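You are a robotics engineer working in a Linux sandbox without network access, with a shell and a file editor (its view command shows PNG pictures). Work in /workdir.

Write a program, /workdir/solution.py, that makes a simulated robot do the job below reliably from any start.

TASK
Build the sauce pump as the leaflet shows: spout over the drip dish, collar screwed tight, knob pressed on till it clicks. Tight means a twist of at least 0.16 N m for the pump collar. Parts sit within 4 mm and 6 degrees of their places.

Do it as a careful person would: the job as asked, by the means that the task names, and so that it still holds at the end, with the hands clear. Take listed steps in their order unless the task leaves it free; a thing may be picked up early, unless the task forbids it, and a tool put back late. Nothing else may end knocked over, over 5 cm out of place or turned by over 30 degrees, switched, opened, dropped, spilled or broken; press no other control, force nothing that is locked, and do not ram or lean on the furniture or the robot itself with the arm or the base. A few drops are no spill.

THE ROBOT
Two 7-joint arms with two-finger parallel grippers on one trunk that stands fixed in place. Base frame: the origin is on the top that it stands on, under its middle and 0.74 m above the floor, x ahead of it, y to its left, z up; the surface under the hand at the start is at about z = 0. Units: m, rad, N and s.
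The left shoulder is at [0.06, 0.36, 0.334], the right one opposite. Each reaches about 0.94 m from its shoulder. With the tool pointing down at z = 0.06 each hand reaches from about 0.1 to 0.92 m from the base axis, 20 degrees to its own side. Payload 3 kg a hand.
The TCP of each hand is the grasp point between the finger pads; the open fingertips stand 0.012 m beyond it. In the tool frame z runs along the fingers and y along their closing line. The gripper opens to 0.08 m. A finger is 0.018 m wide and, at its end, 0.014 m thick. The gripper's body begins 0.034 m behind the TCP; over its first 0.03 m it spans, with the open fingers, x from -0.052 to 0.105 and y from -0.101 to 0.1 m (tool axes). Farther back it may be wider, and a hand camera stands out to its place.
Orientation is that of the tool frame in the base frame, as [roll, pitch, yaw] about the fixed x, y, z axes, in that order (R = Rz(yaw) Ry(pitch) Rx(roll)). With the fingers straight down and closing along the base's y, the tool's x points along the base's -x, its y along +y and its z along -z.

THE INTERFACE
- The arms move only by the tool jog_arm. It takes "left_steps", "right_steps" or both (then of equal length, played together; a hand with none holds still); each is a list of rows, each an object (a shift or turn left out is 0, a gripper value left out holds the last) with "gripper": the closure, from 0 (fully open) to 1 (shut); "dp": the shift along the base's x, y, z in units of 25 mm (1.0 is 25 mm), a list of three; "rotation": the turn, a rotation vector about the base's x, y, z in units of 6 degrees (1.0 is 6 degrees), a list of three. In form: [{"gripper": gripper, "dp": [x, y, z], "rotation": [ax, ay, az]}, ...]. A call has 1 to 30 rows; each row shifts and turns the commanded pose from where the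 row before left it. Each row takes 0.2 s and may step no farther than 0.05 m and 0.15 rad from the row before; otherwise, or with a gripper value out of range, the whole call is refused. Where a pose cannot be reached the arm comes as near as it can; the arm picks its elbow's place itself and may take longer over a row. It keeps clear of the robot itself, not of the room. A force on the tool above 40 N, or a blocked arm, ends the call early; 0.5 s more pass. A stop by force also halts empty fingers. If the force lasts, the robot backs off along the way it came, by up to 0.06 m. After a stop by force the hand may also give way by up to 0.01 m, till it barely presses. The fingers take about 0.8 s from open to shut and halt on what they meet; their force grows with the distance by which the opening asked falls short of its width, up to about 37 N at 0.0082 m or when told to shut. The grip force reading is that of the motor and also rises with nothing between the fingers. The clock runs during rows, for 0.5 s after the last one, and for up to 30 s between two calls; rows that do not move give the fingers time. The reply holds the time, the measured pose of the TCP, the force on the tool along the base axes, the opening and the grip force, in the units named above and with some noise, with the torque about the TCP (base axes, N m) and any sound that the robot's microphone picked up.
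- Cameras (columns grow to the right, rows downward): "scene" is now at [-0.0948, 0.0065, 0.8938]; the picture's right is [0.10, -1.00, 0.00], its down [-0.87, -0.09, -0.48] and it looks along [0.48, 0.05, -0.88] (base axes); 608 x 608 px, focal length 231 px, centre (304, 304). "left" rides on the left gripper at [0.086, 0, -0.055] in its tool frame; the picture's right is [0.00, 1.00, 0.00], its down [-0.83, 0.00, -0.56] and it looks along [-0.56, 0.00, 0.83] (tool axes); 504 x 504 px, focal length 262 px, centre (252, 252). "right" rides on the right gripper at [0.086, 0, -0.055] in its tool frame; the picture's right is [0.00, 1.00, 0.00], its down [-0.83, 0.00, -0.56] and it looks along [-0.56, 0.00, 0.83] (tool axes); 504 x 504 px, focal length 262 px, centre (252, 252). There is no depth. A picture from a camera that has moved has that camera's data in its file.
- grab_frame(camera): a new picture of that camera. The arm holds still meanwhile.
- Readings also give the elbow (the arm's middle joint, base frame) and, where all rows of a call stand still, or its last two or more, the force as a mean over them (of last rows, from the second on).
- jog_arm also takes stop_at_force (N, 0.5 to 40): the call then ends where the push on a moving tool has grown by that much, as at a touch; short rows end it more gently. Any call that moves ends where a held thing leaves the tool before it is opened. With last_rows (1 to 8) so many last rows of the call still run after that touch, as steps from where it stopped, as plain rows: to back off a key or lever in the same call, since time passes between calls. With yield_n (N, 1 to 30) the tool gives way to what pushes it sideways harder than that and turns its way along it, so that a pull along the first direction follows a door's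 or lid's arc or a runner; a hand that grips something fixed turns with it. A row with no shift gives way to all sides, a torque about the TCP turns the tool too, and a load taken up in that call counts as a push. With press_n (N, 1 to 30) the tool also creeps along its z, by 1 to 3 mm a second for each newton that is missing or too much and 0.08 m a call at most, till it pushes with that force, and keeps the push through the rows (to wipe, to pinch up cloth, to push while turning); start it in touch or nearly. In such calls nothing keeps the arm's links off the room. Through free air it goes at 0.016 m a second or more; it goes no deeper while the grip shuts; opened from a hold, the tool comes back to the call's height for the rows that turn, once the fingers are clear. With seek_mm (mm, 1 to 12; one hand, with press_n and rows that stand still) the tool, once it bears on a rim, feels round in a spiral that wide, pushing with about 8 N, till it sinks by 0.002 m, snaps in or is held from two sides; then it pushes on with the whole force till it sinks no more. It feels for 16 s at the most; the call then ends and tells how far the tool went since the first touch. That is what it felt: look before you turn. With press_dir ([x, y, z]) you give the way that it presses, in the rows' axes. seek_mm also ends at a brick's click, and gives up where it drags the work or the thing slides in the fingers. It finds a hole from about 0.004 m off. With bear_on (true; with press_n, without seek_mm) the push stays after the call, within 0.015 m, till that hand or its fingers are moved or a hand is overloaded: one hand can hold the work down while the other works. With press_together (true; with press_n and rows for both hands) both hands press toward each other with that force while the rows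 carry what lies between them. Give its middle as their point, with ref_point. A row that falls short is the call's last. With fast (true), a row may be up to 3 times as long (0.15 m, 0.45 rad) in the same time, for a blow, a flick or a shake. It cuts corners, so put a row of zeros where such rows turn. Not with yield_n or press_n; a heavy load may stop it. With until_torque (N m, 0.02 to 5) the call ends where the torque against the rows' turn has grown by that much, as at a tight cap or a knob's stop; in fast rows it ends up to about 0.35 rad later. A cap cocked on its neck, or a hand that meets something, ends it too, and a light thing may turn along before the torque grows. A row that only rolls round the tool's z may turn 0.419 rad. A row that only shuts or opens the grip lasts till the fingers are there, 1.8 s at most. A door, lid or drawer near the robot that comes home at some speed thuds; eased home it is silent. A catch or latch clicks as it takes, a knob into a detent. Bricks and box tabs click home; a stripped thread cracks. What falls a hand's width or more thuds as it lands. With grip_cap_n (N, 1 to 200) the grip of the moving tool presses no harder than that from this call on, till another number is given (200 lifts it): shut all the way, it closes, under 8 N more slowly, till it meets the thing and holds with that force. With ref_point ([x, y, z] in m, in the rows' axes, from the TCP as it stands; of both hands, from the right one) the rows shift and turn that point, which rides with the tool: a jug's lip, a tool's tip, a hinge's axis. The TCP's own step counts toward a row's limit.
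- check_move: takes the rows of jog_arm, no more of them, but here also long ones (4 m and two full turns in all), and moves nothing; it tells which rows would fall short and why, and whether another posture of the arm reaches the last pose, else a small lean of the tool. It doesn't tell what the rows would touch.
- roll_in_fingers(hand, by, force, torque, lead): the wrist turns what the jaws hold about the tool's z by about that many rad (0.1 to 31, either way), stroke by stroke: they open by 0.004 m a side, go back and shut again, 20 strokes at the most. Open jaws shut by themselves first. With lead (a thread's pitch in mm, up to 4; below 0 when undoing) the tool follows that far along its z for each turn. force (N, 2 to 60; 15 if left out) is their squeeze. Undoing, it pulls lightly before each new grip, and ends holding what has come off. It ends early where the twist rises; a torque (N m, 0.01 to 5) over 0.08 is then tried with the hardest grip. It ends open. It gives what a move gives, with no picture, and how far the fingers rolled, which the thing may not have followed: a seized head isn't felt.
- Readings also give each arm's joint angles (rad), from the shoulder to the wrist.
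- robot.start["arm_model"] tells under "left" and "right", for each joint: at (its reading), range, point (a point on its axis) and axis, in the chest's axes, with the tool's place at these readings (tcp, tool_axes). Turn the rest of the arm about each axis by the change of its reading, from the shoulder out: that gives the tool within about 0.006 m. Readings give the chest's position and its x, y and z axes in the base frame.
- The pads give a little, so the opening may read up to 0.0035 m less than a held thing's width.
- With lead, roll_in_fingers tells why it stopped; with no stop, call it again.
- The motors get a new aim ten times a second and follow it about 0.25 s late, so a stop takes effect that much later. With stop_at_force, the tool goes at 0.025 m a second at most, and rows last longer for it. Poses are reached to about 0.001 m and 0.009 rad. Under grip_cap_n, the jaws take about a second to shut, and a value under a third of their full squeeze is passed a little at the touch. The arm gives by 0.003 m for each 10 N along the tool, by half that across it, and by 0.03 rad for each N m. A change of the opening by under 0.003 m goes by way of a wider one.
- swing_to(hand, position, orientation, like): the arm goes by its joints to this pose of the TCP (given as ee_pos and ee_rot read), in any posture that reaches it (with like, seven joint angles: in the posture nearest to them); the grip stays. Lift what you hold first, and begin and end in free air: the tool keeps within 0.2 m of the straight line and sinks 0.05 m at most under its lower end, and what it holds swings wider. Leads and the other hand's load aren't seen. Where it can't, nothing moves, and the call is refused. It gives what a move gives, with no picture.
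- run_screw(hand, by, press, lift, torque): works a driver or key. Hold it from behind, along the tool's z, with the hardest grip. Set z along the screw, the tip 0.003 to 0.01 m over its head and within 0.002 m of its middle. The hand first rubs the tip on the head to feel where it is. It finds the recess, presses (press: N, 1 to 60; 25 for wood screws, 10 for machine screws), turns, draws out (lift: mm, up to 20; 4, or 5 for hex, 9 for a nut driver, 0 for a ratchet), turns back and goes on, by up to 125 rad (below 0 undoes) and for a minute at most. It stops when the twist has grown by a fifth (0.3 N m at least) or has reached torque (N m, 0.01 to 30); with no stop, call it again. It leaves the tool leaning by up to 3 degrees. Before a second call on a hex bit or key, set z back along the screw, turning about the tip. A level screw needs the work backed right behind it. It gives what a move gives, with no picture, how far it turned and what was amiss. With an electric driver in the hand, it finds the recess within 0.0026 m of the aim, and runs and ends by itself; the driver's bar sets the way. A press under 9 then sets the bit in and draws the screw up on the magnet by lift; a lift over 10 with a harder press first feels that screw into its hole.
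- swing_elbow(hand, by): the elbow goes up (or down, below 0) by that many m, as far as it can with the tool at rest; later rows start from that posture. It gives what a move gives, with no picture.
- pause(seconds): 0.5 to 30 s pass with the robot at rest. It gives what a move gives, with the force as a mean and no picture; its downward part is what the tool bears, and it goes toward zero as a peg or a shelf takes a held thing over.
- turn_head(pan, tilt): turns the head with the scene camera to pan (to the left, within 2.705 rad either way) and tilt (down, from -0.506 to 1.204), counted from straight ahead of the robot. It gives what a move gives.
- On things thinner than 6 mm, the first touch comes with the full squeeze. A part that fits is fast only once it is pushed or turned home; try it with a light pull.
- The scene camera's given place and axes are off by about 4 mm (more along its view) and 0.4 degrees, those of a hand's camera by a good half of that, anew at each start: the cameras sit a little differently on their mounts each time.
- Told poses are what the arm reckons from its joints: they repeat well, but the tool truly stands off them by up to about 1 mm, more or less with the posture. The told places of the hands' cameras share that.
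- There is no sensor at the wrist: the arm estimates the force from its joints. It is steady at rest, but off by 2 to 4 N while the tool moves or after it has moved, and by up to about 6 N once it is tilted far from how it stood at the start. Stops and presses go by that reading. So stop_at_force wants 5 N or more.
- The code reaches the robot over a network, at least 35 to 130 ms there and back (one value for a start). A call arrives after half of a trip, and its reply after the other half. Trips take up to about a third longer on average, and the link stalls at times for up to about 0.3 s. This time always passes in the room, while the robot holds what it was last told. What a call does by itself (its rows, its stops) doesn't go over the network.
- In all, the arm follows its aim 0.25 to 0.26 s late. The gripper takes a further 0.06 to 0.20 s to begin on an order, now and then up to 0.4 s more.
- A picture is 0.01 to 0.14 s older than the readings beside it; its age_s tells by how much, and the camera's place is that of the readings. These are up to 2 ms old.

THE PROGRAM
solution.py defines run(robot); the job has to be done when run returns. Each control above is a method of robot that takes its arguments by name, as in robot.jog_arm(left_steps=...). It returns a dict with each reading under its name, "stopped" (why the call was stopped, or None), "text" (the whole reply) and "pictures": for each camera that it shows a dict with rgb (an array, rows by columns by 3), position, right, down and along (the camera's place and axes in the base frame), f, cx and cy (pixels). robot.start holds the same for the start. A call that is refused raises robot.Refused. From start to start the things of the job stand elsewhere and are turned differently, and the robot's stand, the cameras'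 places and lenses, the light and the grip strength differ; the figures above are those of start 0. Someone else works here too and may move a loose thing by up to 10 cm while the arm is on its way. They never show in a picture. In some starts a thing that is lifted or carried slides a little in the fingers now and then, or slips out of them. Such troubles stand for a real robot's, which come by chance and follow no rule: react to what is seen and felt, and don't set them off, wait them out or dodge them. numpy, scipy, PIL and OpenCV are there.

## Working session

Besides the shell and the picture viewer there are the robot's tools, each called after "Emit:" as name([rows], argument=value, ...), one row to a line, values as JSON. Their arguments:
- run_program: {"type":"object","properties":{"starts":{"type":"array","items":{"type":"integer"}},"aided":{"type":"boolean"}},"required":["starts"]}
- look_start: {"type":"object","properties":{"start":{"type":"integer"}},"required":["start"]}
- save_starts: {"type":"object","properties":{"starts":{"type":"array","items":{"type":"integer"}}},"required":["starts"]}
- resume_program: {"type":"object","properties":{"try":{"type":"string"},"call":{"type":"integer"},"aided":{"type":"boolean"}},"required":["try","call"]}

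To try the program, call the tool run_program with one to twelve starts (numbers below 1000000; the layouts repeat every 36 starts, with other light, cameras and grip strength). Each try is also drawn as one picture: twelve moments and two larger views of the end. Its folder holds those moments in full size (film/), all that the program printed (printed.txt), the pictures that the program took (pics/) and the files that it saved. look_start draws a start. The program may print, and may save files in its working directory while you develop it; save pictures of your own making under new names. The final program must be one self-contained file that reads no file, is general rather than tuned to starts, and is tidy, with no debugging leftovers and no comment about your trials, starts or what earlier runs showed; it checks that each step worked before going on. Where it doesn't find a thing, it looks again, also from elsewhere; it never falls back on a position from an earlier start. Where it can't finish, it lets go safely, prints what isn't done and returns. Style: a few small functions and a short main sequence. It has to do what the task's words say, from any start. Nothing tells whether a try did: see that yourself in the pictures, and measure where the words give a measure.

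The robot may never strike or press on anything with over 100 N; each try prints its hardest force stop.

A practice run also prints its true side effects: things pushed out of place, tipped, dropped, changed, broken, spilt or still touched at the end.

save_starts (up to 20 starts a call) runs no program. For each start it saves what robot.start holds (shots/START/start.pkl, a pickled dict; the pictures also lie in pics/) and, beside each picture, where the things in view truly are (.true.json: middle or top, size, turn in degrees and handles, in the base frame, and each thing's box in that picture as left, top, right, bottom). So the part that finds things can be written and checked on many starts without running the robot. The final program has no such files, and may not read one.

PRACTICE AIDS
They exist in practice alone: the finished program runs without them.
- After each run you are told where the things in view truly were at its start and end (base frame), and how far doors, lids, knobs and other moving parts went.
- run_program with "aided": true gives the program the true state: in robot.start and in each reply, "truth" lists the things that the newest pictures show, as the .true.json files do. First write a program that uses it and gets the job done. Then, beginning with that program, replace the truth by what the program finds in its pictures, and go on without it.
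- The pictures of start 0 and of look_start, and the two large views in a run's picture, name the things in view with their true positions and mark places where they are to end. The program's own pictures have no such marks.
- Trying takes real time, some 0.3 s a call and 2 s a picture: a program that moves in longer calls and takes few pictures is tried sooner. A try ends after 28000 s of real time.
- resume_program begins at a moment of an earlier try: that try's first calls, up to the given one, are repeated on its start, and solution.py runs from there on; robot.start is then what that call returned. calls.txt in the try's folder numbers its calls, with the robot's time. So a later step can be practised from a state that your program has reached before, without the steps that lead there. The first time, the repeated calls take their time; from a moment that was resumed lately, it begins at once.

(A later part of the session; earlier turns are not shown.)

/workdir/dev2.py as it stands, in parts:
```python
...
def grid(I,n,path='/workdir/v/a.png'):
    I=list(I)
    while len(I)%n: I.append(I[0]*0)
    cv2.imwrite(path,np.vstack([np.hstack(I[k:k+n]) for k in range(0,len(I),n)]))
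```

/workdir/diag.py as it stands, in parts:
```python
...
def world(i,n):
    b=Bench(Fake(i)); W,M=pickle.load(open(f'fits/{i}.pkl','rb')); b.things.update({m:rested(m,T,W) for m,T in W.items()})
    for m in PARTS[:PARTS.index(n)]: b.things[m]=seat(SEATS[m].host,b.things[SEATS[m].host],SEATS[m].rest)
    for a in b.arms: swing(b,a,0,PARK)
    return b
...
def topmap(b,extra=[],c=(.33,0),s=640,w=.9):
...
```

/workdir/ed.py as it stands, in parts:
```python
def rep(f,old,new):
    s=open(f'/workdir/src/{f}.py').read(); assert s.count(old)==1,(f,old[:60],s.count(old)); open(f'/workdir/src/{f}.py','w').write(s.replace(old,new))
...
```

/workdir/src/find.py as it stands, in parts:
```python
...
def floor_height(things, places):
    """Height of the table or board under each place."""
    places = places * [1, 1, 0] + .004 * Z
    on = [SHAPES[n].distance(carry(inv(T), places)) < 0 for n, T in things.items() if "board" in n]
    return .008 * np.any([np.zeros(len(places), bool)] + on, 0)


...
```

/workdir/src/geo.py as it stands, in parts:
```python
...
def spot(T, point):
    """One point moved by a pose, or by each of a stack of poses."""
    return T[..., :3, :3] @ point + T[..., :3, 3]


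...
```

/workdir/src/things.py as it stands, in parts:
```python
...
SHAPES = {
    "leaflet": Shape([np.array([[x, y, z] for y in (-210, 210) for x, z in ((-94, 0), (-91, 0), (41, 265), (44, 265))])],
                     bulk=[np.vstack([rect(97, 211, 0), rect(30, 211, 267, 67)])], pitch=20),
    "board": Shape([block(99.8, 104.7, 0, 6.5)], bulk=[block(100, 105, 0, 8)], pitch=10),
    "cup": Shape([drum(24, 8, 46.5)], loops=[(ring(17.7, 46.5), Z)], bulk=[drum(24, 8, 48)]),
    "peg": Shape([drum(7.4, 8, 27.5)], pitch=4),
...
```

```bash
cd /workdir && cat src/job.py
```

```text
# ---------------------------------------------------------------- looking round

VANTAGES = [((.42, .25, .36), 120, 15), ((.33, -.08, .34), 80, 10), ((.25, .18, .36), 0, 30), ((.33, .44, .34), -80, 15)]


def park(bench):
    for arm in sorted(bench.arms, key=lambda arm: -norm(arm.q - PARK)):
        bench.travel(arm, PARK)


def survey(bench, wander):
    """Pictures of the whole table from both hands, from the usual vantages or from others."""
    views = []
    if bench.things:
        park(bench)
    bench.things["unseen"] = np.eye(4)
    try:
        park(bench)
        for arm, side in zip(bench.arms, (1, -1)):
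            bench.grip(arm, .08)
            for eye, azimuth, lean in VANTAGES:
                eye = np.multiply(eye, [1, side, 1]) + wander * RANDOM.uniform(-1, 1, (8, 3)) * [.1, .1, .02]
                attitude = spin(Z, side * azimuth + wander * RANDOM.uniform(-70, 70, 8)) @ spin(Y, lean) @ DOWN
                track, cost = bench.postures(arm, (shift(eye) @ attitude @ shift(-LENS[:3, 3]))[:, None])
                if cost.min() < np.inf:
                    bench.travel(arm, track[cost.argmin(), 0])
                    views.append(bench.look(arm))
            bench.travel(arm, PARK)
    finally:
        del bench.things["unseen"]
    return views


def take_stock(bench, needed):
    """Find what stands on the table, looking again from elsewhere until the stand and the needed part are found."""
    views, things = [], bench.things
    for wander in (0, 1, 1):
        views += survey(bench, wander or bench.mishaps > 1)
        stays = lambda n: n in things and n not in PARTS and support(SHAPES[n], things[n], views, placed(things, n)) > .35
        names = [name for name in LOOKS if name not in bench.built and not stays(name)]
        for name in names:
            things.pop(name, None)
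        for name in names:
            misled = lambda T: sum(n == name and norm(T[:3, 3] - at) < .015 for n, at in bench.empty)
            found = sorted(search(name, views, things), key=misled)
            if found:
                things[name] = found[0]
            if found and name == "stand":
                calibrate(bench.arms, views, things)
                for part in bench.built:
                    things[part] = seat(SEATS[part].host, things[SEATS[part].host], SEATS[part].rest)
        if needed in things and "stand" in things:
            return
    raise Trouble(f"the {needed if 'stand' in things else 'stand'} can't be found")


def sight(bench, name, arm):
    """Fit a loose part afresh from close by; one that isn't there any more is forgotten."""
    old, views = bench.things.pop(name), [bench.look(arm)]
    far = .003 if bench.other(arm).load else .01
    T = refit(name, old, views, bench.things, (.003, .003, .001, .03, .03, .08), (far, far, .001, .03, .03, 25 * far))
    least = .03 if name == "spring" else 1.1 * LOOKS[name][2]
    if not bench.other(arm).load and rating(name, T, views, bench.things) < least:
        bench.empty.append((name, old[:3, 3]))
        raise Trouble(f"the {name} isn't where it was")
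    bench.things[name] = rested(name, T, bench.things) if name == "ball" else T


def sight_built(bench, name, views):
    """The pose of the stand, or of a part built onto it, as these close views show it."""
    shape, others, T = SHAPES[name], placed(bench.things, name), bench.things[name]
    if name == "plunger":
        T = seat("body", sight_built(bench, "body", views), SEATS[name].rest)
    T = fit(shape, T, views, others, SNUG, 5, hub=0 * X)
    good, size = matched(shape, T, views, others)
    if good < .25 * size - 20:
        raise Trouble(f"the {name} isn't seen in its place")
    return T


def sight_load(bench, arm):
    """See how the part sits in the fingers; gives the view."""
    view, (name, pose, width, _) = bench.look(arm), arm.load
    T = refit(name, arm.T @ pose, [view], bench.things, (.001, .0007, .001, .01, .02, .03),
              (.004, .0007, .005, .015, .15, .04), arm.T, inv(pose)[:3, 3])
    if arm.opening < .004 and (width > 4 or support(SHAPES[name], T, [view], []) < .25):
        arm.load = None
        raise Trouble(f"the {name} has slipped out of the fingers")
    arm.load = arm.load._replace(pose=inv(arm.T) @ T)
    view.screens += arm.held()
    return view


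# ---------------------------------------------------------------- handling

def move(bench, arm, T, force=15):
    """Glide through what should be free air."""
    stopped = bench.glide(arm, T, stop_at_force=force)
    if stopped or norm(gap(arm.T, T)[:3]) > .006:
        raise Trouble(f"the {arm.hand} hand {'was ' + stopped if stopped else 'fell short'}")


def let_go(bench, arm):
    """Open the fingers a little and draw back."""
    bench.grip(arm, arm.opening + .011)
    arm.load = None
    bench.glide(arm, arm.T @ shift(-.07 * Z), stop_at_force=20)


def approach(bench, name):
    """Bring an open hand in front of a part; gives the arm and the grasp."""
    for _ in range(4):
        plan = next(filter(None, (choose(bench, name, jitter) for jitter in (0, 8, 8, 8, 8))), None)
        if not plan:
            raise Trouble(f"no hand can take hold of the {name}")
        (arm, grasp, posture), before = plan, bench.things[name]
        if not bench.other(arm).load:
            bench.travel(bench.other(arm), PARK)
        bench.grip(arm, grasp.opening / 1000)
        bench.travel(arm, posture)
        sight(bench, name, arm)
        hand, tool = gripper(grasp.opening), bench.things[name] @ inv(before) @ grasp.tool
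        tool = shift(Z * max(0, .0012 - hand.lowest(tool))) @ tool
        room = tool_room(hand, None, backed(tool[None], [0, .012, .025, .04, .055]), bench.obstacles()).min()
        if room > -.0005 and norm(gap(grasp.tool, tool) / [.01, .01, .01, .15, .15, .15]) < 1:
            return arm, grasp._replace(tool=tool)
    raise Trouble(f"the {name} doesn't keep its place")


def pick(bench, name):
    """Take up a part from the table, or out of the other hand; gives the arm."""
    arm, grasp = approach(bench, name)
    move(bench, arm, grasp.tool @ shift(-.055 * Z))
    bench.glide(arm, grasp.tool, stop_at_force=10)
    if norm(gap(arm.T, grasp.tool)[:3]) > .003:
        raise Trouble(f"the hand is blocked on its way to the {name}")
    bench.grip(arm, 0)
    if not -5 < 1000 * arm.opening - grasp.grip.width < 3:
        raise Trouble(f"the fingers missed the {name}")
    arm.load, giver, T = grasp.grip, bench.other(arm), bench.things.pop(name)
    if giver.load:
        let_go(bench, giver)
        bench.travel(giver, PARK)
    else:
        bench.taken_from = T
        sight_load(bench, arm)
        seated = norm((T - bench.things["stand"])[:2, 3]) < .025
        move(bench, arm, shift(Z * (SEATS[name].stages[0][1] / 1000 - T[2, 3] if seated else .06)) @ arm.T, 25)
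    return arm


def pass_on(bench, arm):
    """Let the other hand take the held part by its top; gives that arm."""
    sight_load(bench, arm)
    bench.travel(arm, offering(bench, arm))
    sight_load(bench, arm)
    bench.things[arm.load.name] = arm.T @ arm.load.pose
    return pick(bench, arm.load.name)


def hover(bench, arm, goals, rise):
    """Carry the held part over the handiest of the goal poses; gives that goal."""
    sight_load(bench, arm)
    cost, goal, posture = set_down(bench, arm, arm.load, goals, rise)
    if cost == np.inf:
        raise Trouble(f"the {arm.load.name} can't be set down as it is held")
    bench.travel(arm, posture)
    return goal


def put_back(bench, arm):
    """Set the held part down where it was found, as it lay or upright."""
    name, T = arm.load.name, bench.taken_from
    place = spot(T, SHAPES[name].middle) * [1, 1, 0]
    upright = shift(place + Z * floor_height(bench.things, place)) @ spin(Z, ROUND)
    goal = hover(bench, arm, np.concatenate([T[None], upright]), .06)
    sight_load(bench, arm)
    move(bench, arm, shift(.05 * Z) @ goal @ inv(arm.load.pose))
    bench.glide(arm, shift(-.001 * Z) @ goal @ inv(arm.load.pose), pace=.003, stop_at_force=6)
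    let_go(bench, arm)
    bench.things[name] = goal


# ---------------------------------------------------------------- building

Seat = namedtuple("Seat", "host stages rest turns")
SEATS = {  # what a part sits on; over what, and at which heights in mm, it is lined up on its way down and then let go;
    # the height at which it rests; and how it may be turned there
    "stand": Seat(None, [], 0, ONE),
    "jar": Seat("stand", [("stand", 125), ("stand", 105), ("stand", 15)], 15, (0, 180)),
    "body": Seat("jar", [("jar", 150), ("jar", 42), ("jar", 27)], 27, ONE),
    "ball": Seat("body", [("body", 195), ("body", 180), ("body", 171)], 30, ROUND),
    "spring": Seat("body", [("body", 190), ("body", 173), ("body", 158), ("body", 125)], 35, ROUND),
    "plunger": Seat("body", [("body", 190), ("body", 173), ("body", 158), ("body", 110)], 110, ROUND),
    "collar": Seat("body", [("plunger", 236), ("plunger", 204), ("body", 173), ("body", 162)], 162, ROUND),
    "knob": Seat("plunger", [("plunger", 236), ("plunger", 219), ("plunger", 203)], 202, ROUND),
}
TIGHT = 154  # the collar's height in mm when it is screwed home


def seat(host, T, height, turns=0):
    """Upright poses at that height in line with the top of the host, which has pose T."""
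    top = SHAPES[host].corners[:, 2].max()
    at = spot(T, top * Z) + Z * ((height - SEATS[host].rest) / 1000 - top)
    return shift(at) @ spin(Z, heading(T) + np.array(turns))


def targets(bench, name):
    """The poses in which a part may be let go, and how far above them it is first lined up."""
    (_, first), *_, (host, last) = SEATS[name].stages
    return seat(host, bench.things[host], last, SEATS[name].turns), (first - last) / 1000


def nearest(arm, tools):
    return tools[norm(gap(arm.T, tools)[:, 3:], axis=1).argmin()]


def descend(bench, arm):
    """Ease the held part into its seat, pecking in a widening spiral round a rim in the way; tells whether it got there."""
    (_, stages, _, turns), jams, views = SEATS[arm.load.name], Counter(), []
    for (host, _), (_, below) in zip(stages, stages[1:]):
        for lift in (0, *[.003] * 15):
            views = views[:1] + [sight_load(bench, arm)]
            T = nearest(arm, seat(host, sight_built(bench, host, views), below, turns) @ inv(arm.load.pose))
            T = shift(spot(turn(2.4 * jams[host] * Z), .0008 * jams[host] ** .5 * X)) @ T
            if norm(gap(arm.T, T)[3:]) > .25:
                return False
            held = (arm.T @ arm.load.pose - T @ arm.load.pose)[2, 3]
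            move(bench, arm, shift(Z * (held + lift)) @ T)
            bench.glide(arm, shift(-.001 * Z) @ T, pace=.0015, stop_at_force=6)
            if arm.T[2, 3] < T[2, 3] + .0022:
                break
            jams[host] += 1
        else:
            return False
    return True


def clicked(bench, arm):
    """Press the knob on; tells whether its click was heard."""
    bench.jog(arm, [{}] * 5, press_n=10, press_dir=[0, 0, -1])
    return "snap" in bench.heard or "click" in bench.heard


def insert(bench, arm):
    """Put the held part into its seat, drawing it back and lining it up anew where it doesn't go in."""
    name = arm.load.name
    for _ in range(2):
        hover(bench, arm, *targets(bench, name))
        bench.heard = ""
        if descend(bench, arm) and (name != "knob" or clicked(bench, arm)):
            return
        move(bench, arm, shift(Z * (SEATS[name].stages[0][1] / 1000 - (arm.T @ arm.load.pose)[2, 3])) @ arm.T, 25)
    raise Trouble(f"the {name} doesn't go in")


def confirm(bench, arm, name, height):
    """See, or hear, that a part that was let go sits in its place."""
    things, host = bench.things, SEATS[name].host
    things[name] = seat(host, things[host], height)
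    if name in ("ball", "spring"):
        if "thud" not in bench.heard and search(name, survey(bench, 0), things):
            del things[name]
            raise Trouble(f"the {name} hasn't dropped into the body")
        return
    views = [bench.look(arm)]
    place = seat(host, sight_built(bench, host, views), height)
    things[name] = refit(name, place, views, things, SNUG, (.004, .004, .003, .04, .04, .04), hub=0 * X)
    off = gap(place, things[name]) / [.007, .007, .0035, .1, .1, .1]
    if np.abs(off).max() > 1 or support(SHAPES[name], things[name], views, placed(things, name)) < .25:
        raise Trouble(f"the {name} doesn't sit in its place")


def install(bench, name):
    """Find a part, take it up, pass it to the other hand if it lay awkwardly, and build it in."""
    if name not in bench.things or "stand" not in bench.things or bench.mishaps > 1:
        take_stock(bench, name)
    arm = pick(bench, name)
    if not arm.load.final:
        arm = pass_on(bench, arm)
    insert(bench, arm)
    let_go(bench, arm)
    confirm(bench, arm, name, SEATS[name].rest)


def straddle(bench):
    """Bring an open, upright hand down round the collar as far as the plunger's rod allows; gives the arm."""
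    above = lambda body: seat("body", body, 181, ROUND) @ DOWN
    plans = [(arm, *bench.postures(arm, backed(above(bench.things["body"]), [0, .035, .07]))) for arm in bench.arms]
    arm, track, cost = min(plans, key=lambda plan: plan[2].min() - .2 * norm(plan[0].q - PARK))
    if cost.min() == np.inf:
        raise Trouble("no hand reaches the collar from above")
    bench.travel(bench.other(arm), PARK)
    bench.grip(arm, .058)
    bench.travel(arm, track[cost.argmin(), -1])
    for height in (.045, .005):
        T = nearest(arm, above(sight_built(bench, "body", [bench.look(arm)])))
        move(bench, arm, shift(Z * max(height, arm.T[2, 3] - T[2, 3] - .01)) @ T)
        move(bench, arm, shift(Z * height) @ T)
    bench.glide(arm, shift(-.005 * Z) @ T, pace=.001, stop_at_force=5)
    move(bench, arm, shift(.0005 * Z) @ arm.T)
    return arm


def roll(bench, arm, angle, pace, **options):
    """Turn the tool about its own axis; tells whether something stopped it."""
    n = min(30, 1 + int(abs(angle) / pace))
    return bench.jog(arm, [{"rotation": (arm.told[:3, 2] * np.degrees(angle) / n / 6).tolist()}] * n, **options)["stopped"]


def screw(bench, arm, angle):
    """Turn the collar by strokes, at most by that angle; gives how far it went and whether it got tight."""
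    sense = np.sign(arm.axes[6] @ arm.tool[:3, 2])
    first, last = sorted(sense * np.array([arm.low[6] + .45, arm.high[6] - .45]), reverse=bool(angle < 0))
    turned = firm = 0
    for _ in range(16):
        bench.grip(arm, .056)
        roll(bench, arm, first - sense * arm.q[6], .4)
        bench.grip(arm, 0)
        if not .041 < arm.opening < .049:
            raise Trouble("the fingers missed the collar")
        wrist = sense * arm.q[6]
        stopped = roll(bench, arm, .8 if firm else last - wrist, .06, until_torque=.25 if angle > 0 else .8)
        turned, firm = turned + sense * arm.q[6] - wrist, firm + 1 if stopped and angle > 0 else 0
        if firm == 3 or abs(turned) > abs(angle):
            break
    return turned, firm == 3


def tighten(bench, name):
    """Screw the collar down until the twist rises well over what is asked three times running; undo one that binds early."""
    arm = straddle(bench)
    turned, tight = screw(bench, arm, 10 * np.pi)
    let_go(bench, arm)
    if not tight:
        raise Trouble("the collar doesn't get tight")
    try:
        confirm(bench, arm, name, TIGHT)
    except Trouble:
        screw(bench, straddle(bench), -turned)
        raise


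# ---------------------------------------------------------------- the job

def recover(bench):
    """After a mishap: draw the empty hands out of the clutter and put down what is held."""
    for arm in sorted(bench.arms, key=lambda arm: bool(arm.load)):
        try:
            if arm.load:
                bench.things.pop(arm.load.name, None)
                bench.travel(bench.other(arm), PARK)
                put_back(bench, arm)
        except Trouble:
            if arm.load:
                bench.glide(arm, shift(-Z * (tool_room(arm.shape(), arm.load, arm.T[None], [])[0] + .001)) @ arm.T, stop_at_force=6)
        if arm.load or bench.room(arm, arm.q[None]) < .015:
            let_go(bench, arm)


def persist(bench, step, name):
    """Try a step until it has worked."""
    for bench.mishaps in range(7):
        try:
            return step(bench, name)
        except Trouble as trouble:
            print(f"Mishap: {trouble}.")
            recover(bench)
    raise Trouble(f"could not {step.__name__} the {name}")


def raise_hands(bench):
    rows = {f"{arm.hand}_steps": [{"dp": [0, 0, (.4 - arm.T[2, 3]) / .025 / 6]}] * 6 for arm in bench.arms}
    bench.call("jog_arm", **rows)


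def run(robot):
    bench = Bench(robot)
    steps = [(install, name) for name in PARTS[:-1]] + [(tighten, "collar"), (install, "knob")]
    raise_hands(bench)
    try:
        while steps:
            persist(bench, *steps[0])
            bench.built.append(steps.pop(0)[1])
        park(bench)
    except Trouble as trouble:
        print(f"Stopped: {trouble}. Not done: " + (", ".join(f"{step.__name__} {name}" for step, name in steps) or "parking the arms"))
```

```bash
cd /workdir && ls runs | tail -8; W=200 ./lg 022 2 0 999 | tail -150
```

```text
018_start7
019_start1
019_start7
020_start7
021_start3
021_start7
022_start2
022_start3
[80 164.4] R swing_to -> [426.7 -86.5 403.2] w33.6 F [0.9 0.2 1.4] 
[81 166.8] R swing_to -> [233.6 -19.2 173.9] w33.6 F [1.1 1.7 -0.7] 
[82 168.1] R swing_to -> [184.5 -34.6 93.2] w33.6 F [0.1 -0.4 -0.7] 
[83 169.3] R swing_to -> [192.1 -14.9 84.5] w33.6 F [0.8 0.3 2.7] 
[84 169.3] #21 sight ball moved [-0.7 0.5 -0.] [0. 0. 0.] sup 0.55 rat 0.38 | err [0.4 -0.6 -0.1] tilt 0.0/0 yaw 5/67.0
[85 170.7] R jog 1 [-1.2 1.1 -15.4] {saf 15} -> [190.6 -13.3 69.9] w33.6 F [-0.1 1. 0.3] 
[86 173.5] R jog 3 [-0.2 -0.3 -55.5] {saf 10} -> [189.9 -13.9 14.] w33.6 F [-0.2 1.6 0.3] 
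[87 175.0] R jog 1  1.0 -> [189.9 -13.9 13.9] w14.6 F [0.1 1.4 0.] 
[88 175.0] #22 s_load ball moved [0.1 -0.1 0.4] [0. 0. 0.] sup 0.61 | err [-0. -0.7 -0.5] tilt 0.0/1 yaw 5/67.0
[89 178.2] R jog 4 [0. 0. 60.] {saf 25} -> [190. -13.6 73.4] w14.6 F [0.5 1.6 -1.9] 
[90 178.2] #23 s_load ball moved [0. 0. 0.3] [0. 0. 0.] sup 0.69 | err [0.1 -1. -0.4] tilt 0.1/1 yaw 5/67.0
[91 182.2] R swing_to -> [166.2 6.9 125.2] w14.6 F [-0.7 1.6 0.2] 
[92 184.7] R swing_to -> [517.3 178.1 558.4] w14.4 F [1. 1.3 -0.2] 
[93 186.6] R swing_to -> [371.9 108.8 210.2] w14.4 F [-1.1 1.5 -1.1] 
[94 186.6] #24 s_load ball moved [0.1 0. 1.1] [0. 0. 0.] sup 0.52 | err [0.3 0.3 -0.7] tilt 0.3/6 yaw -113/-52.0
[94 186.6] #25 s_built body moved [-0.9 -2.2 0.2] sup 0.71 | err [0. -1.1 0.6] tilt 0.1/0 yaw -173/-83.0
[95 189.3] R jog 3 [-19. -44. -0.] {saf 15} -> [353.7 64.9 209.4] w14.4 F [-0.3 1.6 0.7] 
[96 192.2] R jog 12 [-0.3 0.5 -16.8] {saf 6} -> [353.2 65.2 192.9] w14.4 F [0. 0.2 1.1] 
[97 192.2] #26 s_load ball moved [-0.2 -0.3 0.4] [0. 0. 0.] sup 0.53 | err [0.2 -0.3 -0.3] tilt 0.2/6 yaw -113/-52.0
[97 192.2] #27 s_built body moved [-0.8 -2.2 0.] sup 0.73 | err [0.1 -1. 0.5] tilt 0.1/0 yaw -173/-83.0
[98 193.2] R jog 1 [0.2 0.6 0.] {saf 15} -> [353.4 65.1 193.2] w14.4 F [-0.5 -0.1 0.1] 
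[99 195.2] R jog 7 [0.2 0.6 -10.1] {saf 6} -> [354.1 66.2 183.1] w14.4 F [-0.3 -0.1 1.3] 
[100 196.6] R jog 1  0.682 -> [354.1 66.2 183.1] w25.4 F [-0.4 0.8 1.9] ['heard: thud']
[101 200.0] R jog 4 [0.5 0.3 70.] {saf 20} -> [354.3 66.7 253.3] w25.4 F [-1.1 1.2 -1.4] 
[101 200.0] ===== install spring
[101 200.0] choose spring 2.7s ('left', 'axis', array([-0.24, -0.16, -0.96]), 'open', 44, 'final', 0.67)
[102 205.6] R swing_to -> [434. -360.4 644.] w25.4 F [0.8 1. 0.] 
[103 208.0] L swing_to -> [504.9 23.1 385.9] w43.8 F [-1.1 -1.8 1.1] 
[104 210.3] L swing_to -> [190.2 -206.9 135.6] w43.8 F [-1.1 -1.4 -0.8] 
[105 210.3] #28 sight spring moved [0.5 1.4 0.3] [0.5 -1.1 -0.] sup 0.37 rat 0.33 | err [0.2 1.3 0.2] tilt 0.5/0 yaw -167/169.0
[106 212.2] L jog 1 [-5. -2.7 -14.7] {saf 15} -> [185.6 -209.9 120.8] w43.8 F [-1. -1.2 0.7] 
[107 214.9] L jog 3 [-12.5 -8.4 -52.8] {saf 10} -> [172.7 -219. 68.1] w43.8 F [-1. -0.6 0.8] 
[108 216.1] L jog 1  1.0 -> [172.6 -219. 67.9] w24.4 F [-0.7 0.4 0.6] 
[109 216.1] #29 s_load spring moved [-0.3 0. -0.] [0.9 -1.1 -0.] sup 0.30 | err [-0.3 0.8 0.2] tilt 1.2/0 yaw -167/169.0
[110 219.7] L jog 3 [0. 0. 60.] {saf 25} -> [172.7 -218.4 128.3] w23.6 F [-1.3 -1.4 0.] 
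[111 219.7] #30 s_load spring moved [-0.2 0.1 -3.] [0.2 -0.1 0.] sup 0.23 | err [-0.3 0.5 16.9] tilt 1.4/0 yaw -167/170.0
[112 222.1] L swing_to -> [224.8 -140.4 283.6] w23.6 F [-0.2 -0.4 -1.5] 
[113 223.9] L swing_to -> [315.2 58.3 262.] w23.6 F [-1.2 -1.8 0.] 
[114 223.9] #31 s_load spring moved [0.4 0.1 -8.1] [-0.5 0.4 0.] sup 0.22 | err [0.3 1.3 8.8] tilt 0.7/1 yaw 172/150.0
[114 223.9] #32 s_built body moved [0.8 0.6 -0.2] sup 0.72 | err [1.8 1.8 0.3] tilt 0.0/0 yaw -173/-83.0
[115 226.8] L jog 3 [41.5 9.7 0.] {saf 15} -> [356.3 68.5 260.6] w23.6 F [-2.5 -1.2 -1.2] 
[116 228.9] L jog 7 [0. -0.4 -9.5] {saf 6} -> [356.2 67.2 251.] w23.6 F [-0.4 -1.3 -0.1] 
[117 228.9] #33 s_load spring moved [0.3 0. 0.3] [-0.3 -0.1 0.] sup 0.12 | err [-0. 1.5 9.] tilt 0.1/1 yaw 172/150.0
[117 228.9] #34 s_built body moved [-0.5 0.3 -0.2] sup 0.66 | err [0.5 1.5 0.2] tilt 0.0/0 yaw -173/-83.0
[118 230.4] L jog 1 [-1.2 0.5 0.] {saf 15} -> [354.8 67.7 252.2] w23.6 F [-1.3 -1.8 -0.6] 
[119 233.1] L jog 11 [-0. -0.1 -16.4] {saf 6} -> [354.9 67.9 235.7] w23.6 F [-0.5 -1.2 -0.2] 
[120 233.1] #35 s_load spring moved [-0. -0.1 0.] [-0.3 0.6 -0.] sup 0.09 | err [0.4 0.9 9.4] tilt 0.5/1 yaw 172/149.0
[120 233.1] #36 s_built body moved [0.5 0.3 -0.1] sup 0.67 | err [1.5 1.6 0.4] tilt 0.0/0 yaw -173/-83.0
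[121 234.6] L jog 1 [0.2 -0.1 0.] {saf 15} -> [355.2 67.3 235.3] w23.6 F [-0.4 -2. 0.8] 
[122 239.5] L jog 22 [0.2 0.1 -32.4] {saf 6} -> [354.8 67.7 202.3] w23.6 F [-1.1 -0.9 0.5] 
[123 240.5] L jog 1  0.567 -> [354.9 67.7 202.4] w34.8 F [-1.4 -2.2 -0.2] 
[124 243.8] L jog 4 [18.7 3.6 67.4] {saf 20} -> [374.1 70.9 269.5] w34.8 F [-1. -1.2 -0.3] 
[125 247.8] L swing_to -> [432.8 360.4 644.4] w34.8 F [-0.9 -1.4 0.4] 
[126 249.0] L jog 1  0.0 -> [433.4 360.4 644.2] w80.0 F [0. -1.1 0.4] 
[127 251.8] L swing_to -> [386.2 309.9 285.9] w80.0 F [-0.6 -1.4 -0.6] 
[129 253.3] L swing_to -> [409. 218.6 276.1] w80.0 F [-1.7 -0.1 -0.2] 
[130 254.6] L swing_to -> [343.4 -5. 271.4] w80.0 F [-0.2 -1.2 0.7] 
[132 257.3] L swing_to -> [297.7 180.7 270.3] w80.0 F [-0.7 -1.4 -0.3] 
[134 259.8] L swing_to -> [342.7 374. 265.7] w80.0 F [-2. -1.9 0.3] 
[136 262.2] L swing_to -> [433.9 360.4 644.2] w80.0 F [-0.9 -0.6 0.3] 
[137 264.3] R jog 1  0.0 -> [432.9 -359.8 643.5] w80.0 F [-0.3 1.7 0.6] 
[138 267.2] R swing_to -> [386.4 -309.8 284.9] w80.0 F [-0.6 1.8 1.1] 
[140 268.6] R swing_to -> [350.2 -59.9 287.9] w80.0 F [0.9 -0.9 0.] 
[141 269.7] R swing_to -> [343.2 5.5 271.8] w80.0 F [0.8 1.9 -0.4] 
[143 272.4] R swing_to -> [297.7 -180.1 269.7] w80.0 F [-0.5 1.2 -0.9] 
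[145 274.9] R swing_to -> [342.6 -372.9 264.9] w80.0 F [-1.8 0.5 0.] 
[147 277.3] R swing_to -> [433.3 -360.3 644.] w80.0 F [-3.1 1. -1.5] 
[147 277.3] search spring 0 
[147 277.3] ===== install plunger
[147 277.3] choose plunger 2.0s ('left', 'axis', array([-0., -0., -1.]), 'open', 30, 'final', 0.54)
[148 281.2] L jog 1  0.625 -> [433.5 360.8 643.7] w30.0 F [-1.6 -0.8 1.1] 
[149 282.6] L swing_to -> [516.3 109.2 414.3] w30.0 F [-0.6 -1.3 1.5] 
[150 284.1] L swing_to -> [324.7 -93.4 162.7] w30.0 F [-1.4 -1.8 0.2] 
[151 284.1] #37 sight plunger moved [-0.1 1.3 0.5] [-0.7 0.6 0.] sup 0.74 rat 0.68 | err [0.3 1.6 0.2] tilt 1.0/0 yaw -138/18.0
[152 285.5] L jog 1 [0.6 1.7 -15.] {saf 15} -> [325.8 -91.1 147.5] w30.0 F [-0.4 -1.6 0.3] 
[153 288.2] L jog 3 [-1.1 -0.8 -54.5] {saf 10} -> [324.4 -91.5 93.1] w30.0 F [-0.4 -0.6 0.4] 
[154 289.2] L jog 1  1.0 -> [324.3 -91.5 93.1] w11.4 F [-0.2 -0.8 1.4] 
[155 289.2] #38 s_load plunger moved [0.3 0.9 0.9] [-0.3 0.2 0.] sup 0.76 | err [1.1 2.6 1.3] tilt 1.5/0 yaw -137/19.0
[156 292.4] L jog 4 [0. 0. 60.] {saf 25} -> [324.7 -91.6 153.4] w11.4 F [-0.9 -0.8 -0.8] 
[157 292.4] #39 s_load plunger moved [0.2 0.5 0.5] [-0.4 0.2 0.] sup 0.72 | err [0.6 2.3 2.1] tilt 1.9/0 yaw -137/19.0
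[158 294.3] L swing_to -> [379.3 27.8 274.1] w11.4 F [-1.8 -1. -0.2] 
[159 294.3] #40 s_load plunger moved [-0.2 0.2 0.1] [-0.2 -0.3 -0.] sup 0.60 | err [-1.1 2.6 2.] tilt 0.6/2 yaw -83/74.0
[159 294.3] #41 s_built body moved [-0.3 0.8 0.5] sup 0.69 | err [0.7 1.8 0.9] tilt 0.0/0 yaw -172/-83.0
[160 296.9] L jog 3 [-24.6 38.7 -0.] {saf 15} -> [354.1 67.3 273.9] w11.4 F [-0.6 -0.5 -1.1] 
[161 299.8] L jog 12 [1.2 -0.7 -17.8] {saf 6} -> [355.6 65.8 255.8] w11.4 F [-1.2 -0.9 0.6] 
[162 299.8] #42 s_load plunger moved [-0.1 0.2 0.2] [0. -0. 0.] sup 0.60 | err [-1. 2.8 1.6] tilt 0.0/2 yaw -82/74.0
[162 299.8] #43 s_built body moved [-0.4 0.5 0.3] sup 0.73 | err [0.6 1.6 0.7] tilt 0.0/0 yaw -173/-83.0
[163 300.9] L jog 1 [-0.2 0.4 -0.] {saf 15} -> [355.5 65.7 255.7] w11.4 F [-1.5 -0.7 0.2] 
[164 303.6] L jog 11 [-0.2 0.4 -15.] {saf 6} -> [355.4 66.3 240.5] w11.4 F [0.2 -0.5 0.4] 
[165 303.6] #44 s_load plunger moved [-0. 0. -0.1] [-0. 0. -0.] sup 0.64 | err [-1.1 2.6 2.3] tilt 0.0/2 yaw -82/74.0
[165 303.6] #45 s_built body moved [-0.4 0.5 0.1] sup 0.75 | err [0.5 1.6 0.6] tilt 0.0/0 yaw -173/-83.0
[166 304.6] L jog 1 [-0.1 -0.3 -0.] {saf 15} -> [355.4 65.8 240.2] w11.4 F [-0.9 -0.5 0.5] 
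[167 311.2] L jog 30 [-0.1 0.3 -47.6] {saf 6} -> [355.3 66.1 195.3] w11.4 F [-1.2 -0.7 0.9] STOP30 force 
[168 312.2] L jog 1  0.72 -> [355.2 66.1 195.1] w22.4 F [-0.6 -0.9 0.1] 
[169 315.5] L jog 4 [0.8 -1. 70.] {saf 20} -> [356.2 65.8 265.1] w22.4 F [-1. -1.1 -1.] 
[170 315.5] #46 s_built body moved [-0.7 0.4 0.2] sup 0.76 | err [0.3 1.5 0.6] tilt 0.0/0 yaw -173/-83.0
[170 315.5] #47 confirm plunger moved [-0.8 0.5 -0.1] [-0. -0. 0.] sup 0.45 | err [-0.2 1.6 0.5] tilt 0.0/0 yaw -173/75.0
[170 315.5] ===== install collar
[170 315.5] choose collar 1.5s ('left', 'axis', array([-0.15, 0.23, -0.96]), 'open', 64, 'final', 0.67)
[171 318.6] L jog 1  0.199 -> [356.3 65.6 265.4] w64.0 F [-0.5 -0.6 -0.1] 
[172 320.9] L swing_to -> [406.7 -103.9 95.1] w64.0 F [-1.6 -1.4 0.6] 
[173 320.9] #48 sight collar moved [-1. 0.6 -0.2] [-1.9 -0.9 0.] sup 0.75 rat 0.66 | err [-0.5 0.8 -0.1] tilt 1.4/0 yaw 2/-151.0
[174 322.4] L jog 1 [-4.7 5.8 -14.] {saf 15} -> [402.6 -99.2 80.5] w64.0 F [-0.9 -0.5 0.7] 
[175 325.1] L jog 3 [-7.8 11.6 -53.4] {saf 10} -> [394.5 -86.8 27.1] w64.0 F [-0.8 -0.5 0.] 
[176 326.6] L jog 1  1.0 -> [394.3 -86.5 27.] w45.4 F [-0.6 -0.8 0.4] 
[177 326.6] #49 s_load collar moved [0.3 -0.5 1.] [1.2 0.5 -0.] sup 0.59 | err [-0.6 1.6 1.2] tilt 0.5/0 yaw 2/-151.0
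[178 329.1] L jog 4 [0. 0. 60.] {saf 25} -> [394.4 -86.3 63.9] w0.0 F [-0.8 -0.2 0.2] STOP3 held 
[178 329.1] Mishap: the left hand was STOP3 held.
[178 329.1] Traceback (most recent call last):
 File "solution.py", line 1359, in persist
 return step(bench, name)
 File "solution.py", line 1272, in install
 arm = pick(bench, name)
 File "solution.py", line 1142, in pick
 move(bench, arm, shift(Z * (SEATS[name].stages[0][1] / 1000 - T[2, 3] if seated else .06)) @ arm.T, 25)
 ~~~~^^^^^^^^^^^^^^^^^^^^^^^^^^^^^^^^^^^^^^^^^^^^^^^^^^^^^^^^^^^^^^^^^^^^^^^^^^^^^^^^^^^^^^^^^^^^^^^^^^^
 File "solution.py", line 1094, in move
 raise Trouble(f"the {arm.hand} hand {'was ' + stopped if stopped else 'fell short'}")
<run_path>.Trouble: the left hand was STOP3 held
During handling of the above exception, another exception occurred:
Traceback (most recent call last):
 File "solution.py", line 1445, in run
 try: _run(robot)
 ~~~~^^^^^^^
 File "solution.py", line 1377, in run
 persist(bench, *steps[0])
 ~~~~~~~^^^^^^^^^^^^^^^^^^
 File "solution.py", line 1440, in persist
 try: return _persist(bench, step, name)
 ~~~~~~~~^^^^^^^^^^^^^^^^^^^
 File "solution.py", line 1362, in persist
 recover(bench)
 ~~~~~~~^^^^^^^
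 File "solution.py", line 1347, in recover
 put_back(bench, arm)
 ~~~~~~~~^^^^^^^^^^^^
 File "solution.py", line 1169, in put_back
 upright = shift(place + Z * floor_height(bench.things, place)) @ spin(Z, ROUND)
 ~~~~~~~~~~~~^^^^^^^^^^^^^^^^^^^^^
 File "solution.py", line 473, in floor_height
 return .008 * np.any([np.zeros(len(places), bool)] + on, 0)
 ~~~~~~^^^^^^^^^^^^^^^^^^^^^^^^^^^^^^^^^^^^^^^
ValueError: setting an array element with a sequence. The requested array has an inhomogeneous shape after 1 dimensions. The detected shape was (3,) + inhomogeneous part.
[178 329.1] END cpu 49 MB 536
```

```bash
cd /workdir && cat ev2.py diag.py ed.py rl.py; cat dev2.py | head -60
```

```text
# offline planner test on the fitted worlds with a teleporting robot
import os; os.environ['OMP_NUM_THREADS']=os.environ['OPENBLAS_NUM_THREADS']='1'
exec(open('dev2.py').read()); cv2.setNumThreads(1)
NS=[0]
def swing(self,arm,a,b): arm.q=b; arm.told=arm.form(b)[0]; NS[0]+=1
Bench.swing=swing
def tele(arm,T): q,ok=arm.solve(T[None],arm.q[None],rounds=15); arm.q=q[0]; arm.told=T; return ok[0]
def deg(c): return round(float(np.degrees(np.arccos(np.clip(c,-1,1)))))
def plan_for(b,n):
    for k,j in enumerate((0,8,8,8,8)):
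        p=choose(b,n,j)
        if p: return p,k
    raise Trouble('NOGRASP')
for i in map(int,sys.argv[1:]):
    b=Bench(Fake(i)); W,M=pickle.load(open(f'fits/{i}.pkl','rb')); out=[]; t0=time.time()
    for a in b.arms: swing(b,a,0,PARK)
    b.things.update({n:rested(n,T,W) for n,T in W.items()})
    for n in PARTS:
        t1=time.time(); NS[0]=0; txt=n[:2]+':'
        if n in os.environ.get('ONLY',n):
          try:
            (a,g,q),k=plan_for(b,n); b.travel(b.other(a),PARK); a.opening=g.opening/1000; b.travel(a,q); tele(a,g.tool); a.opening=g.grip.width/1000
            a.load=g.grip; del b.things[n]; tele(a,shift(.06*Z)@a.T); txt+=f"{a.hand[0]}{deg(-g.tool[2,2])}{'j'*k} c{g.cost:.1f}"
            if not g.grip.final:
                b.travel(a,offering(b,a)); b.things[n]=a.T@a.load.pose; txt+=f' PASS z{inv(g.grip.pose)[2,3]*1000:.0f} th{deg(-g.grip.pose[2,2])} lean{deg(b.things[n][2,2])} '; o=a
                (a,g,q),k=plan_for(b,n); a.opening=g.opening/1000; b.travel(a,q); tele(a,g.tool); a.opening=g.grip.width/1000
                a.load=g.grip; del b.things[n]; o.load=None; o.opening+=.011; tele(o,o.T@shift(-.07*Z)); b.travel(o,PARK); txt+=f"{a.hand[0]}{deg(-g.tool[2,2])}{'j'*k} c{g.cost:.1f}"
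            c,goal,q2=set_down(b,a,a.load,*targets(b,n)); b.travel(a,q2); T=goal@inv(g.grip.pose); tele(a,T); a.load=None; a.opening+=.01; tele(a,T@shift(-.07*Z))
            txt+=f">{deg(-T[2,2])*int(np.sign(T[2,0]+1e-6))}+{c:.1f} s{NS[0]}"+(f' {time.time()-t1:.0f}s' if time.time()-t1>6 else '')
          except Trouble as e: txt+=f' TROUBLE {e}'; [swing(b,a,0,PARK) for a in b.arms]; [setattr(a,'load',None) for a in b.arms]
          out.append(txt)
        b.things[n]=seat(SEATS[n].host,b.things[SEATS[n].host],SEATS[n].rest)
    print(i,f'{time.time()-t0:.0f}s',' | '.join(out),flush=True)
if sys.argv[1:] and "ev2" in sys.argv[0]: import resource; print("MB",resource.getrusage(0).ru_maxrss//1000)
exec(open('ev2.py').read().split('for i in map')[0])
def world(i,n):
    b=Bench(Fake(i)); W,M=pickle.load(open(f'fits/{i}.pkl','rb')); b.things.update({m:rested(m,T,W) for m,T in W.items()})
    for m in PARTS[:PARTS.index(n)]: b.things[m]=seat(SEATS[m].host,b.things[SEATS[m].host],SEATS[m].rest)
    for a in b.arms: swing(b,a,0,PARK)
    return b
def why(b,arm,q,hand=None,load=None,k=3):
    hand=hand or arm.shape(); load=load or arm.load; other=b.other(arm); q=q[None]
    tools,c=arm.form(q); ot,oc=other.form(other.q); R={}
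    def put(n,v): v=np.ravel(v); R[f'{n}[{v.argmin()}]']=v.min()
    put('ball-bounds',np.minimum(c-BOUNDS[0],BOUNDS[1]-c).min(-1)-arm.radii)
    for n,T in b.things.items(): put('ball-'+n,SHAPES[n].distance(carry(inv(T),c),.12)-arm.radii)
    put('ball-ohand',other.shape().distance(carry(inv(ot),c),.12)-arm.radii)
    put('ball-trunk',TRUNK.distance(c[...,5:,:],.12)-arm.radii[5:]-.005)
    put('ball-oball',(norm(c[...,None,:]-oc,axis=-1)-other.radii).min(-1)-arm.radii-.015)
    put('ball-self',(norm(c[...,-6:,None,:]-c[...,None,:3,:],axis=-1)-arm.radii[:3]).min(-1)-.06)
    near=np.concatenate([c[...,:7,:],np.broadcast_to(oc,c.shape)],-2)
    for w,sh,P in [('hand',hand,tools)]+([('load',SHAPES[load.name],tools@load.pose)] if load else []):
        co=carry(P,sh.corners)[...,:2]; put(w+'-bounds',np.minimum(co-BOUNDS[0,:2],BOUNDS[1,:2]-co).min(-1).min())
        put(w+'-balls',sh.distance(carry(inv(P),near),.12)-np.r_[arm.radii[:7],other.radii+.015])
        put(w+'-ohand',sh.room(P,other.shape(),ot)-.02); put(w+'-trunk',sh.room(P,TRUNK,np.eye(4))); put(w+'-floor',sh.lowest(P))
        for n,T in b.things.items(): put(w+'-'+n,sh.room(P,SHAPES[n],T))
    return ' '.join(f'{n} {v*1000:.0f}' for n,v in sorted(R.items(),key=lambda x:x[1])[:k])
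def topmap(b,extra=[],c=(.33,0),s=640,w=.9):
    im=np.full((s,s,3),235,np.uint8); px=lambda p:np.int32(np.stack([s/2-(p[:,1]-c[1])*s/w,s/2-(p[:,0]-c[0])*s/w],1))
    items=[(SHAPES[n],T,n) for n,T in b.things.items()]+[(TRUNK,np.eye(4),'')]
    for sh,T,n in sorted(items,key=lambda x:carry(x[1],x[0].corners)[:,2].max()*(x[2] not in PARTS)+(x[2] in PARTS)):
        for p in sorted((carry(T,p) for p in sh.pieces),key=lambda p:p[:,2].max()):
            g=int(220-min(p[:,2].max(),.2)*700); col=(g,g,255) if n in PARTS else (g,g,g)
            cv2.fillConvexPoly(im,cv2.convexHull(px(p)),col); cv2.polylines(im,[cv2.convexHull(px(p))],True,(60,60,60))
    for sh,T in extra:
        for p in sh.pieces: cv2.polylines(im,[cv2.convexHull(px(carry(T,p)))],True,(0,140,0))
    return im
def rep(f,old,new):
    s=open(f'/workdir/src/{f}.py').read(); assert s.count(old)==1,(f,old[:60],s.count(old)); open(f'/workdir/src/{f}.py','w').write(s.replace(old,new))
def between(f,a,b,new):
    s=open(f'/workdir/src/{f}.py').read(); i=s.index(a); j=s.index(b,i+1) if b else len(s); open(f'/workdir/src/{f}.py','w').write(s[:i]+new+s[j:])
import os; os.environ['OMP_NUM_THREADS']=os.environ['OPENBLAS_NUM_THREADS']='1'
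exec(open('/workdir/dev2.py').read())
_L={}
def runlog(r,s):
    if (r,s) not in _L: _L[r,s]=pickle.load(open(glob.glob(f'/workdir/runs/*{r}_start{s}/log.pkl')[0],'rb'))
    return _L[r,s]
def pview(pic,mount=np.eye(4),screens=()):
    c=Cam(pic['hand']); c.mount=mount; c.opening=pic['opening']
    v=View(dict(pic,rgb=cv2.imdecode(pic['png'],1)),c); v.screens+= [(SHAPES[n],T) for n,T in screens]; v.truth=pic['truth']; return v
def entry(r,s,k):
    LOG,pics,_=runlog(r,s); e=LOG[k]; return e,[pview(pics[i],m,sc) for i,m,sc in e['views']]
if __name__=='__main__' and sys.argv[0].endswith('rl.py'):
    I=[]
    for a in sys.argv[1:]:
        r,s,ks=a.split(':')
        for k in ks.split(','):
            raw=k.endswith('r'); st=k.endswith('s'); k=int(k.rstrip('rs')); e,V=entry(r,s,k); v=V[-1]; sh=SHAPES[e['name']]
            if st: v=v.stencil(LOOKS[e['name']][0])
            im=draw(v,[] if raw else [(sh,e['P'])],float(os.environ.get('S',1.6)),(spot(e['P'],sh.middle),420)).astype(np.uint8)
            cv2.putText(im,f'{s}#{k}',(5,20),0,.6,(0,255,255),2); I.append(im)
    grid(I,min(len(I),int(os.environ.get('N',3))))
import pickle,json,glob,time,sys,os
for f in os.environ.get('SRC','geo shape things see find arm bench plan job').split(): exec(compile(open(f'/workdir/src/{f}.py').read(),f+'.py','exec'))
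np.set_printoptions(precision=4,suppress=True,linewidth=160)
class Fake:
    class Refused(Exception): pass
    def __init__(s,i): s.start=pickle.load(open(f'/workdir/shots/{i}/start.pkl','rb'))
class Cam:
    def __init__(s,hand): s.hand=hand; s.mount=np.eye(4); s.opening=.08
NAMES={'pump stand':'stand','sauce jar':'jar','pump body':'body','valve ball':'ball','pump spring':'spring','pump plunger':'plunger','pump collar':'collar','pump knob':'knob','pump leaflet':'leaflet','pump parts board':'parts board','pump jar board':'jar board','press base':'press'}
def surveyed(i): return pickle.load(open(glob.glob(f'/workdir/runs/00[6-9]_start{i}/survey.pkl')[0],'rb'))
def truth(i):
    t={NAMES[x['name']]:x for x in json.load(open(f'/workdir/shots/{i}/pics/000_scene.true.json'))['things']}
    for c,p,r in surveyed(i):
        for x in (r or {}).get('truth',[]): t.setdefault(NAMES.get(x['name'],x['name']),x)
    return t
def sviews(i,cams=None):
    cams=cams or {h:Cam(h) for h in('left','right')}
    return [View(p,cams[c]) for c,p,r in surveyed(i)[1:9]],cams
def draw(v,items,s=3,box=None,col=(255,0,255)):
    im=cv2.resize(v.rgb[...,::-1].astype(np.uint8),None,fx=s,fy=s,interpolation=cv2.INTER_CUBIC)
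    for sh,T in items:
        p,n,l,_=v.outline(sh,T,[o for o in items if o[0] is not sh],np.zeros(1))
        for (x,y),(a,b) in zip(v.pixels(p)*s-.5,n):
            cv2.line(im,(int((x-2*b)*16),int((y+2*a)*16)),(int((x+2*b)*16),int((y-2*a)*16)),col,1,cv2.LINE_AA,4)
    if box is not None:
        c,w=box; c=v.pixels(np.array(c)[None])[0]*s
        im=cv2.getRectSubPix(im,(w,w),tuple(map(float,c)))
    return im[::-1,::-1].copy()
def grid(I,n,path='/workdir/v/a.png'):
    I=list(I)
    while len(I)%n: I.append(I[0]*0)
    cv2.imwrite(path,np.vstack([np.hstack(I[k:k+n]) for k in range(0,len(I),n)]))
```

```bash
cd /workdir && python3 - <<'E'
exec(open('ed.py').read())
rep('job','floor_height(bench.things, place))','floor_height(bench.things, place[None])[0])')
E
rm -f v/a.png; cat > t1.py <<'E'
exec(open('diag.py').read())
I=[]
for i,n in [(4,'ball'),(12,'ball'),(29,'ball'),(5,'ball'),(14,'body'),(30,'jar')]:
    b=world(i,n); c=spot(b.things[n],SHAPES[n].middle)
    im=topmap(b,c=c[:2],s=500,w=.6); cv2.putText(im,f'{i} {n} {c.round(3)}',(5,20),0,.6,(0,0,0),2); cv2.circle(im,(250,250),12,(0,0,255),1); I.append(im)
grid(I,3)
E
python3 t1.py
```

```text
(no output)
```

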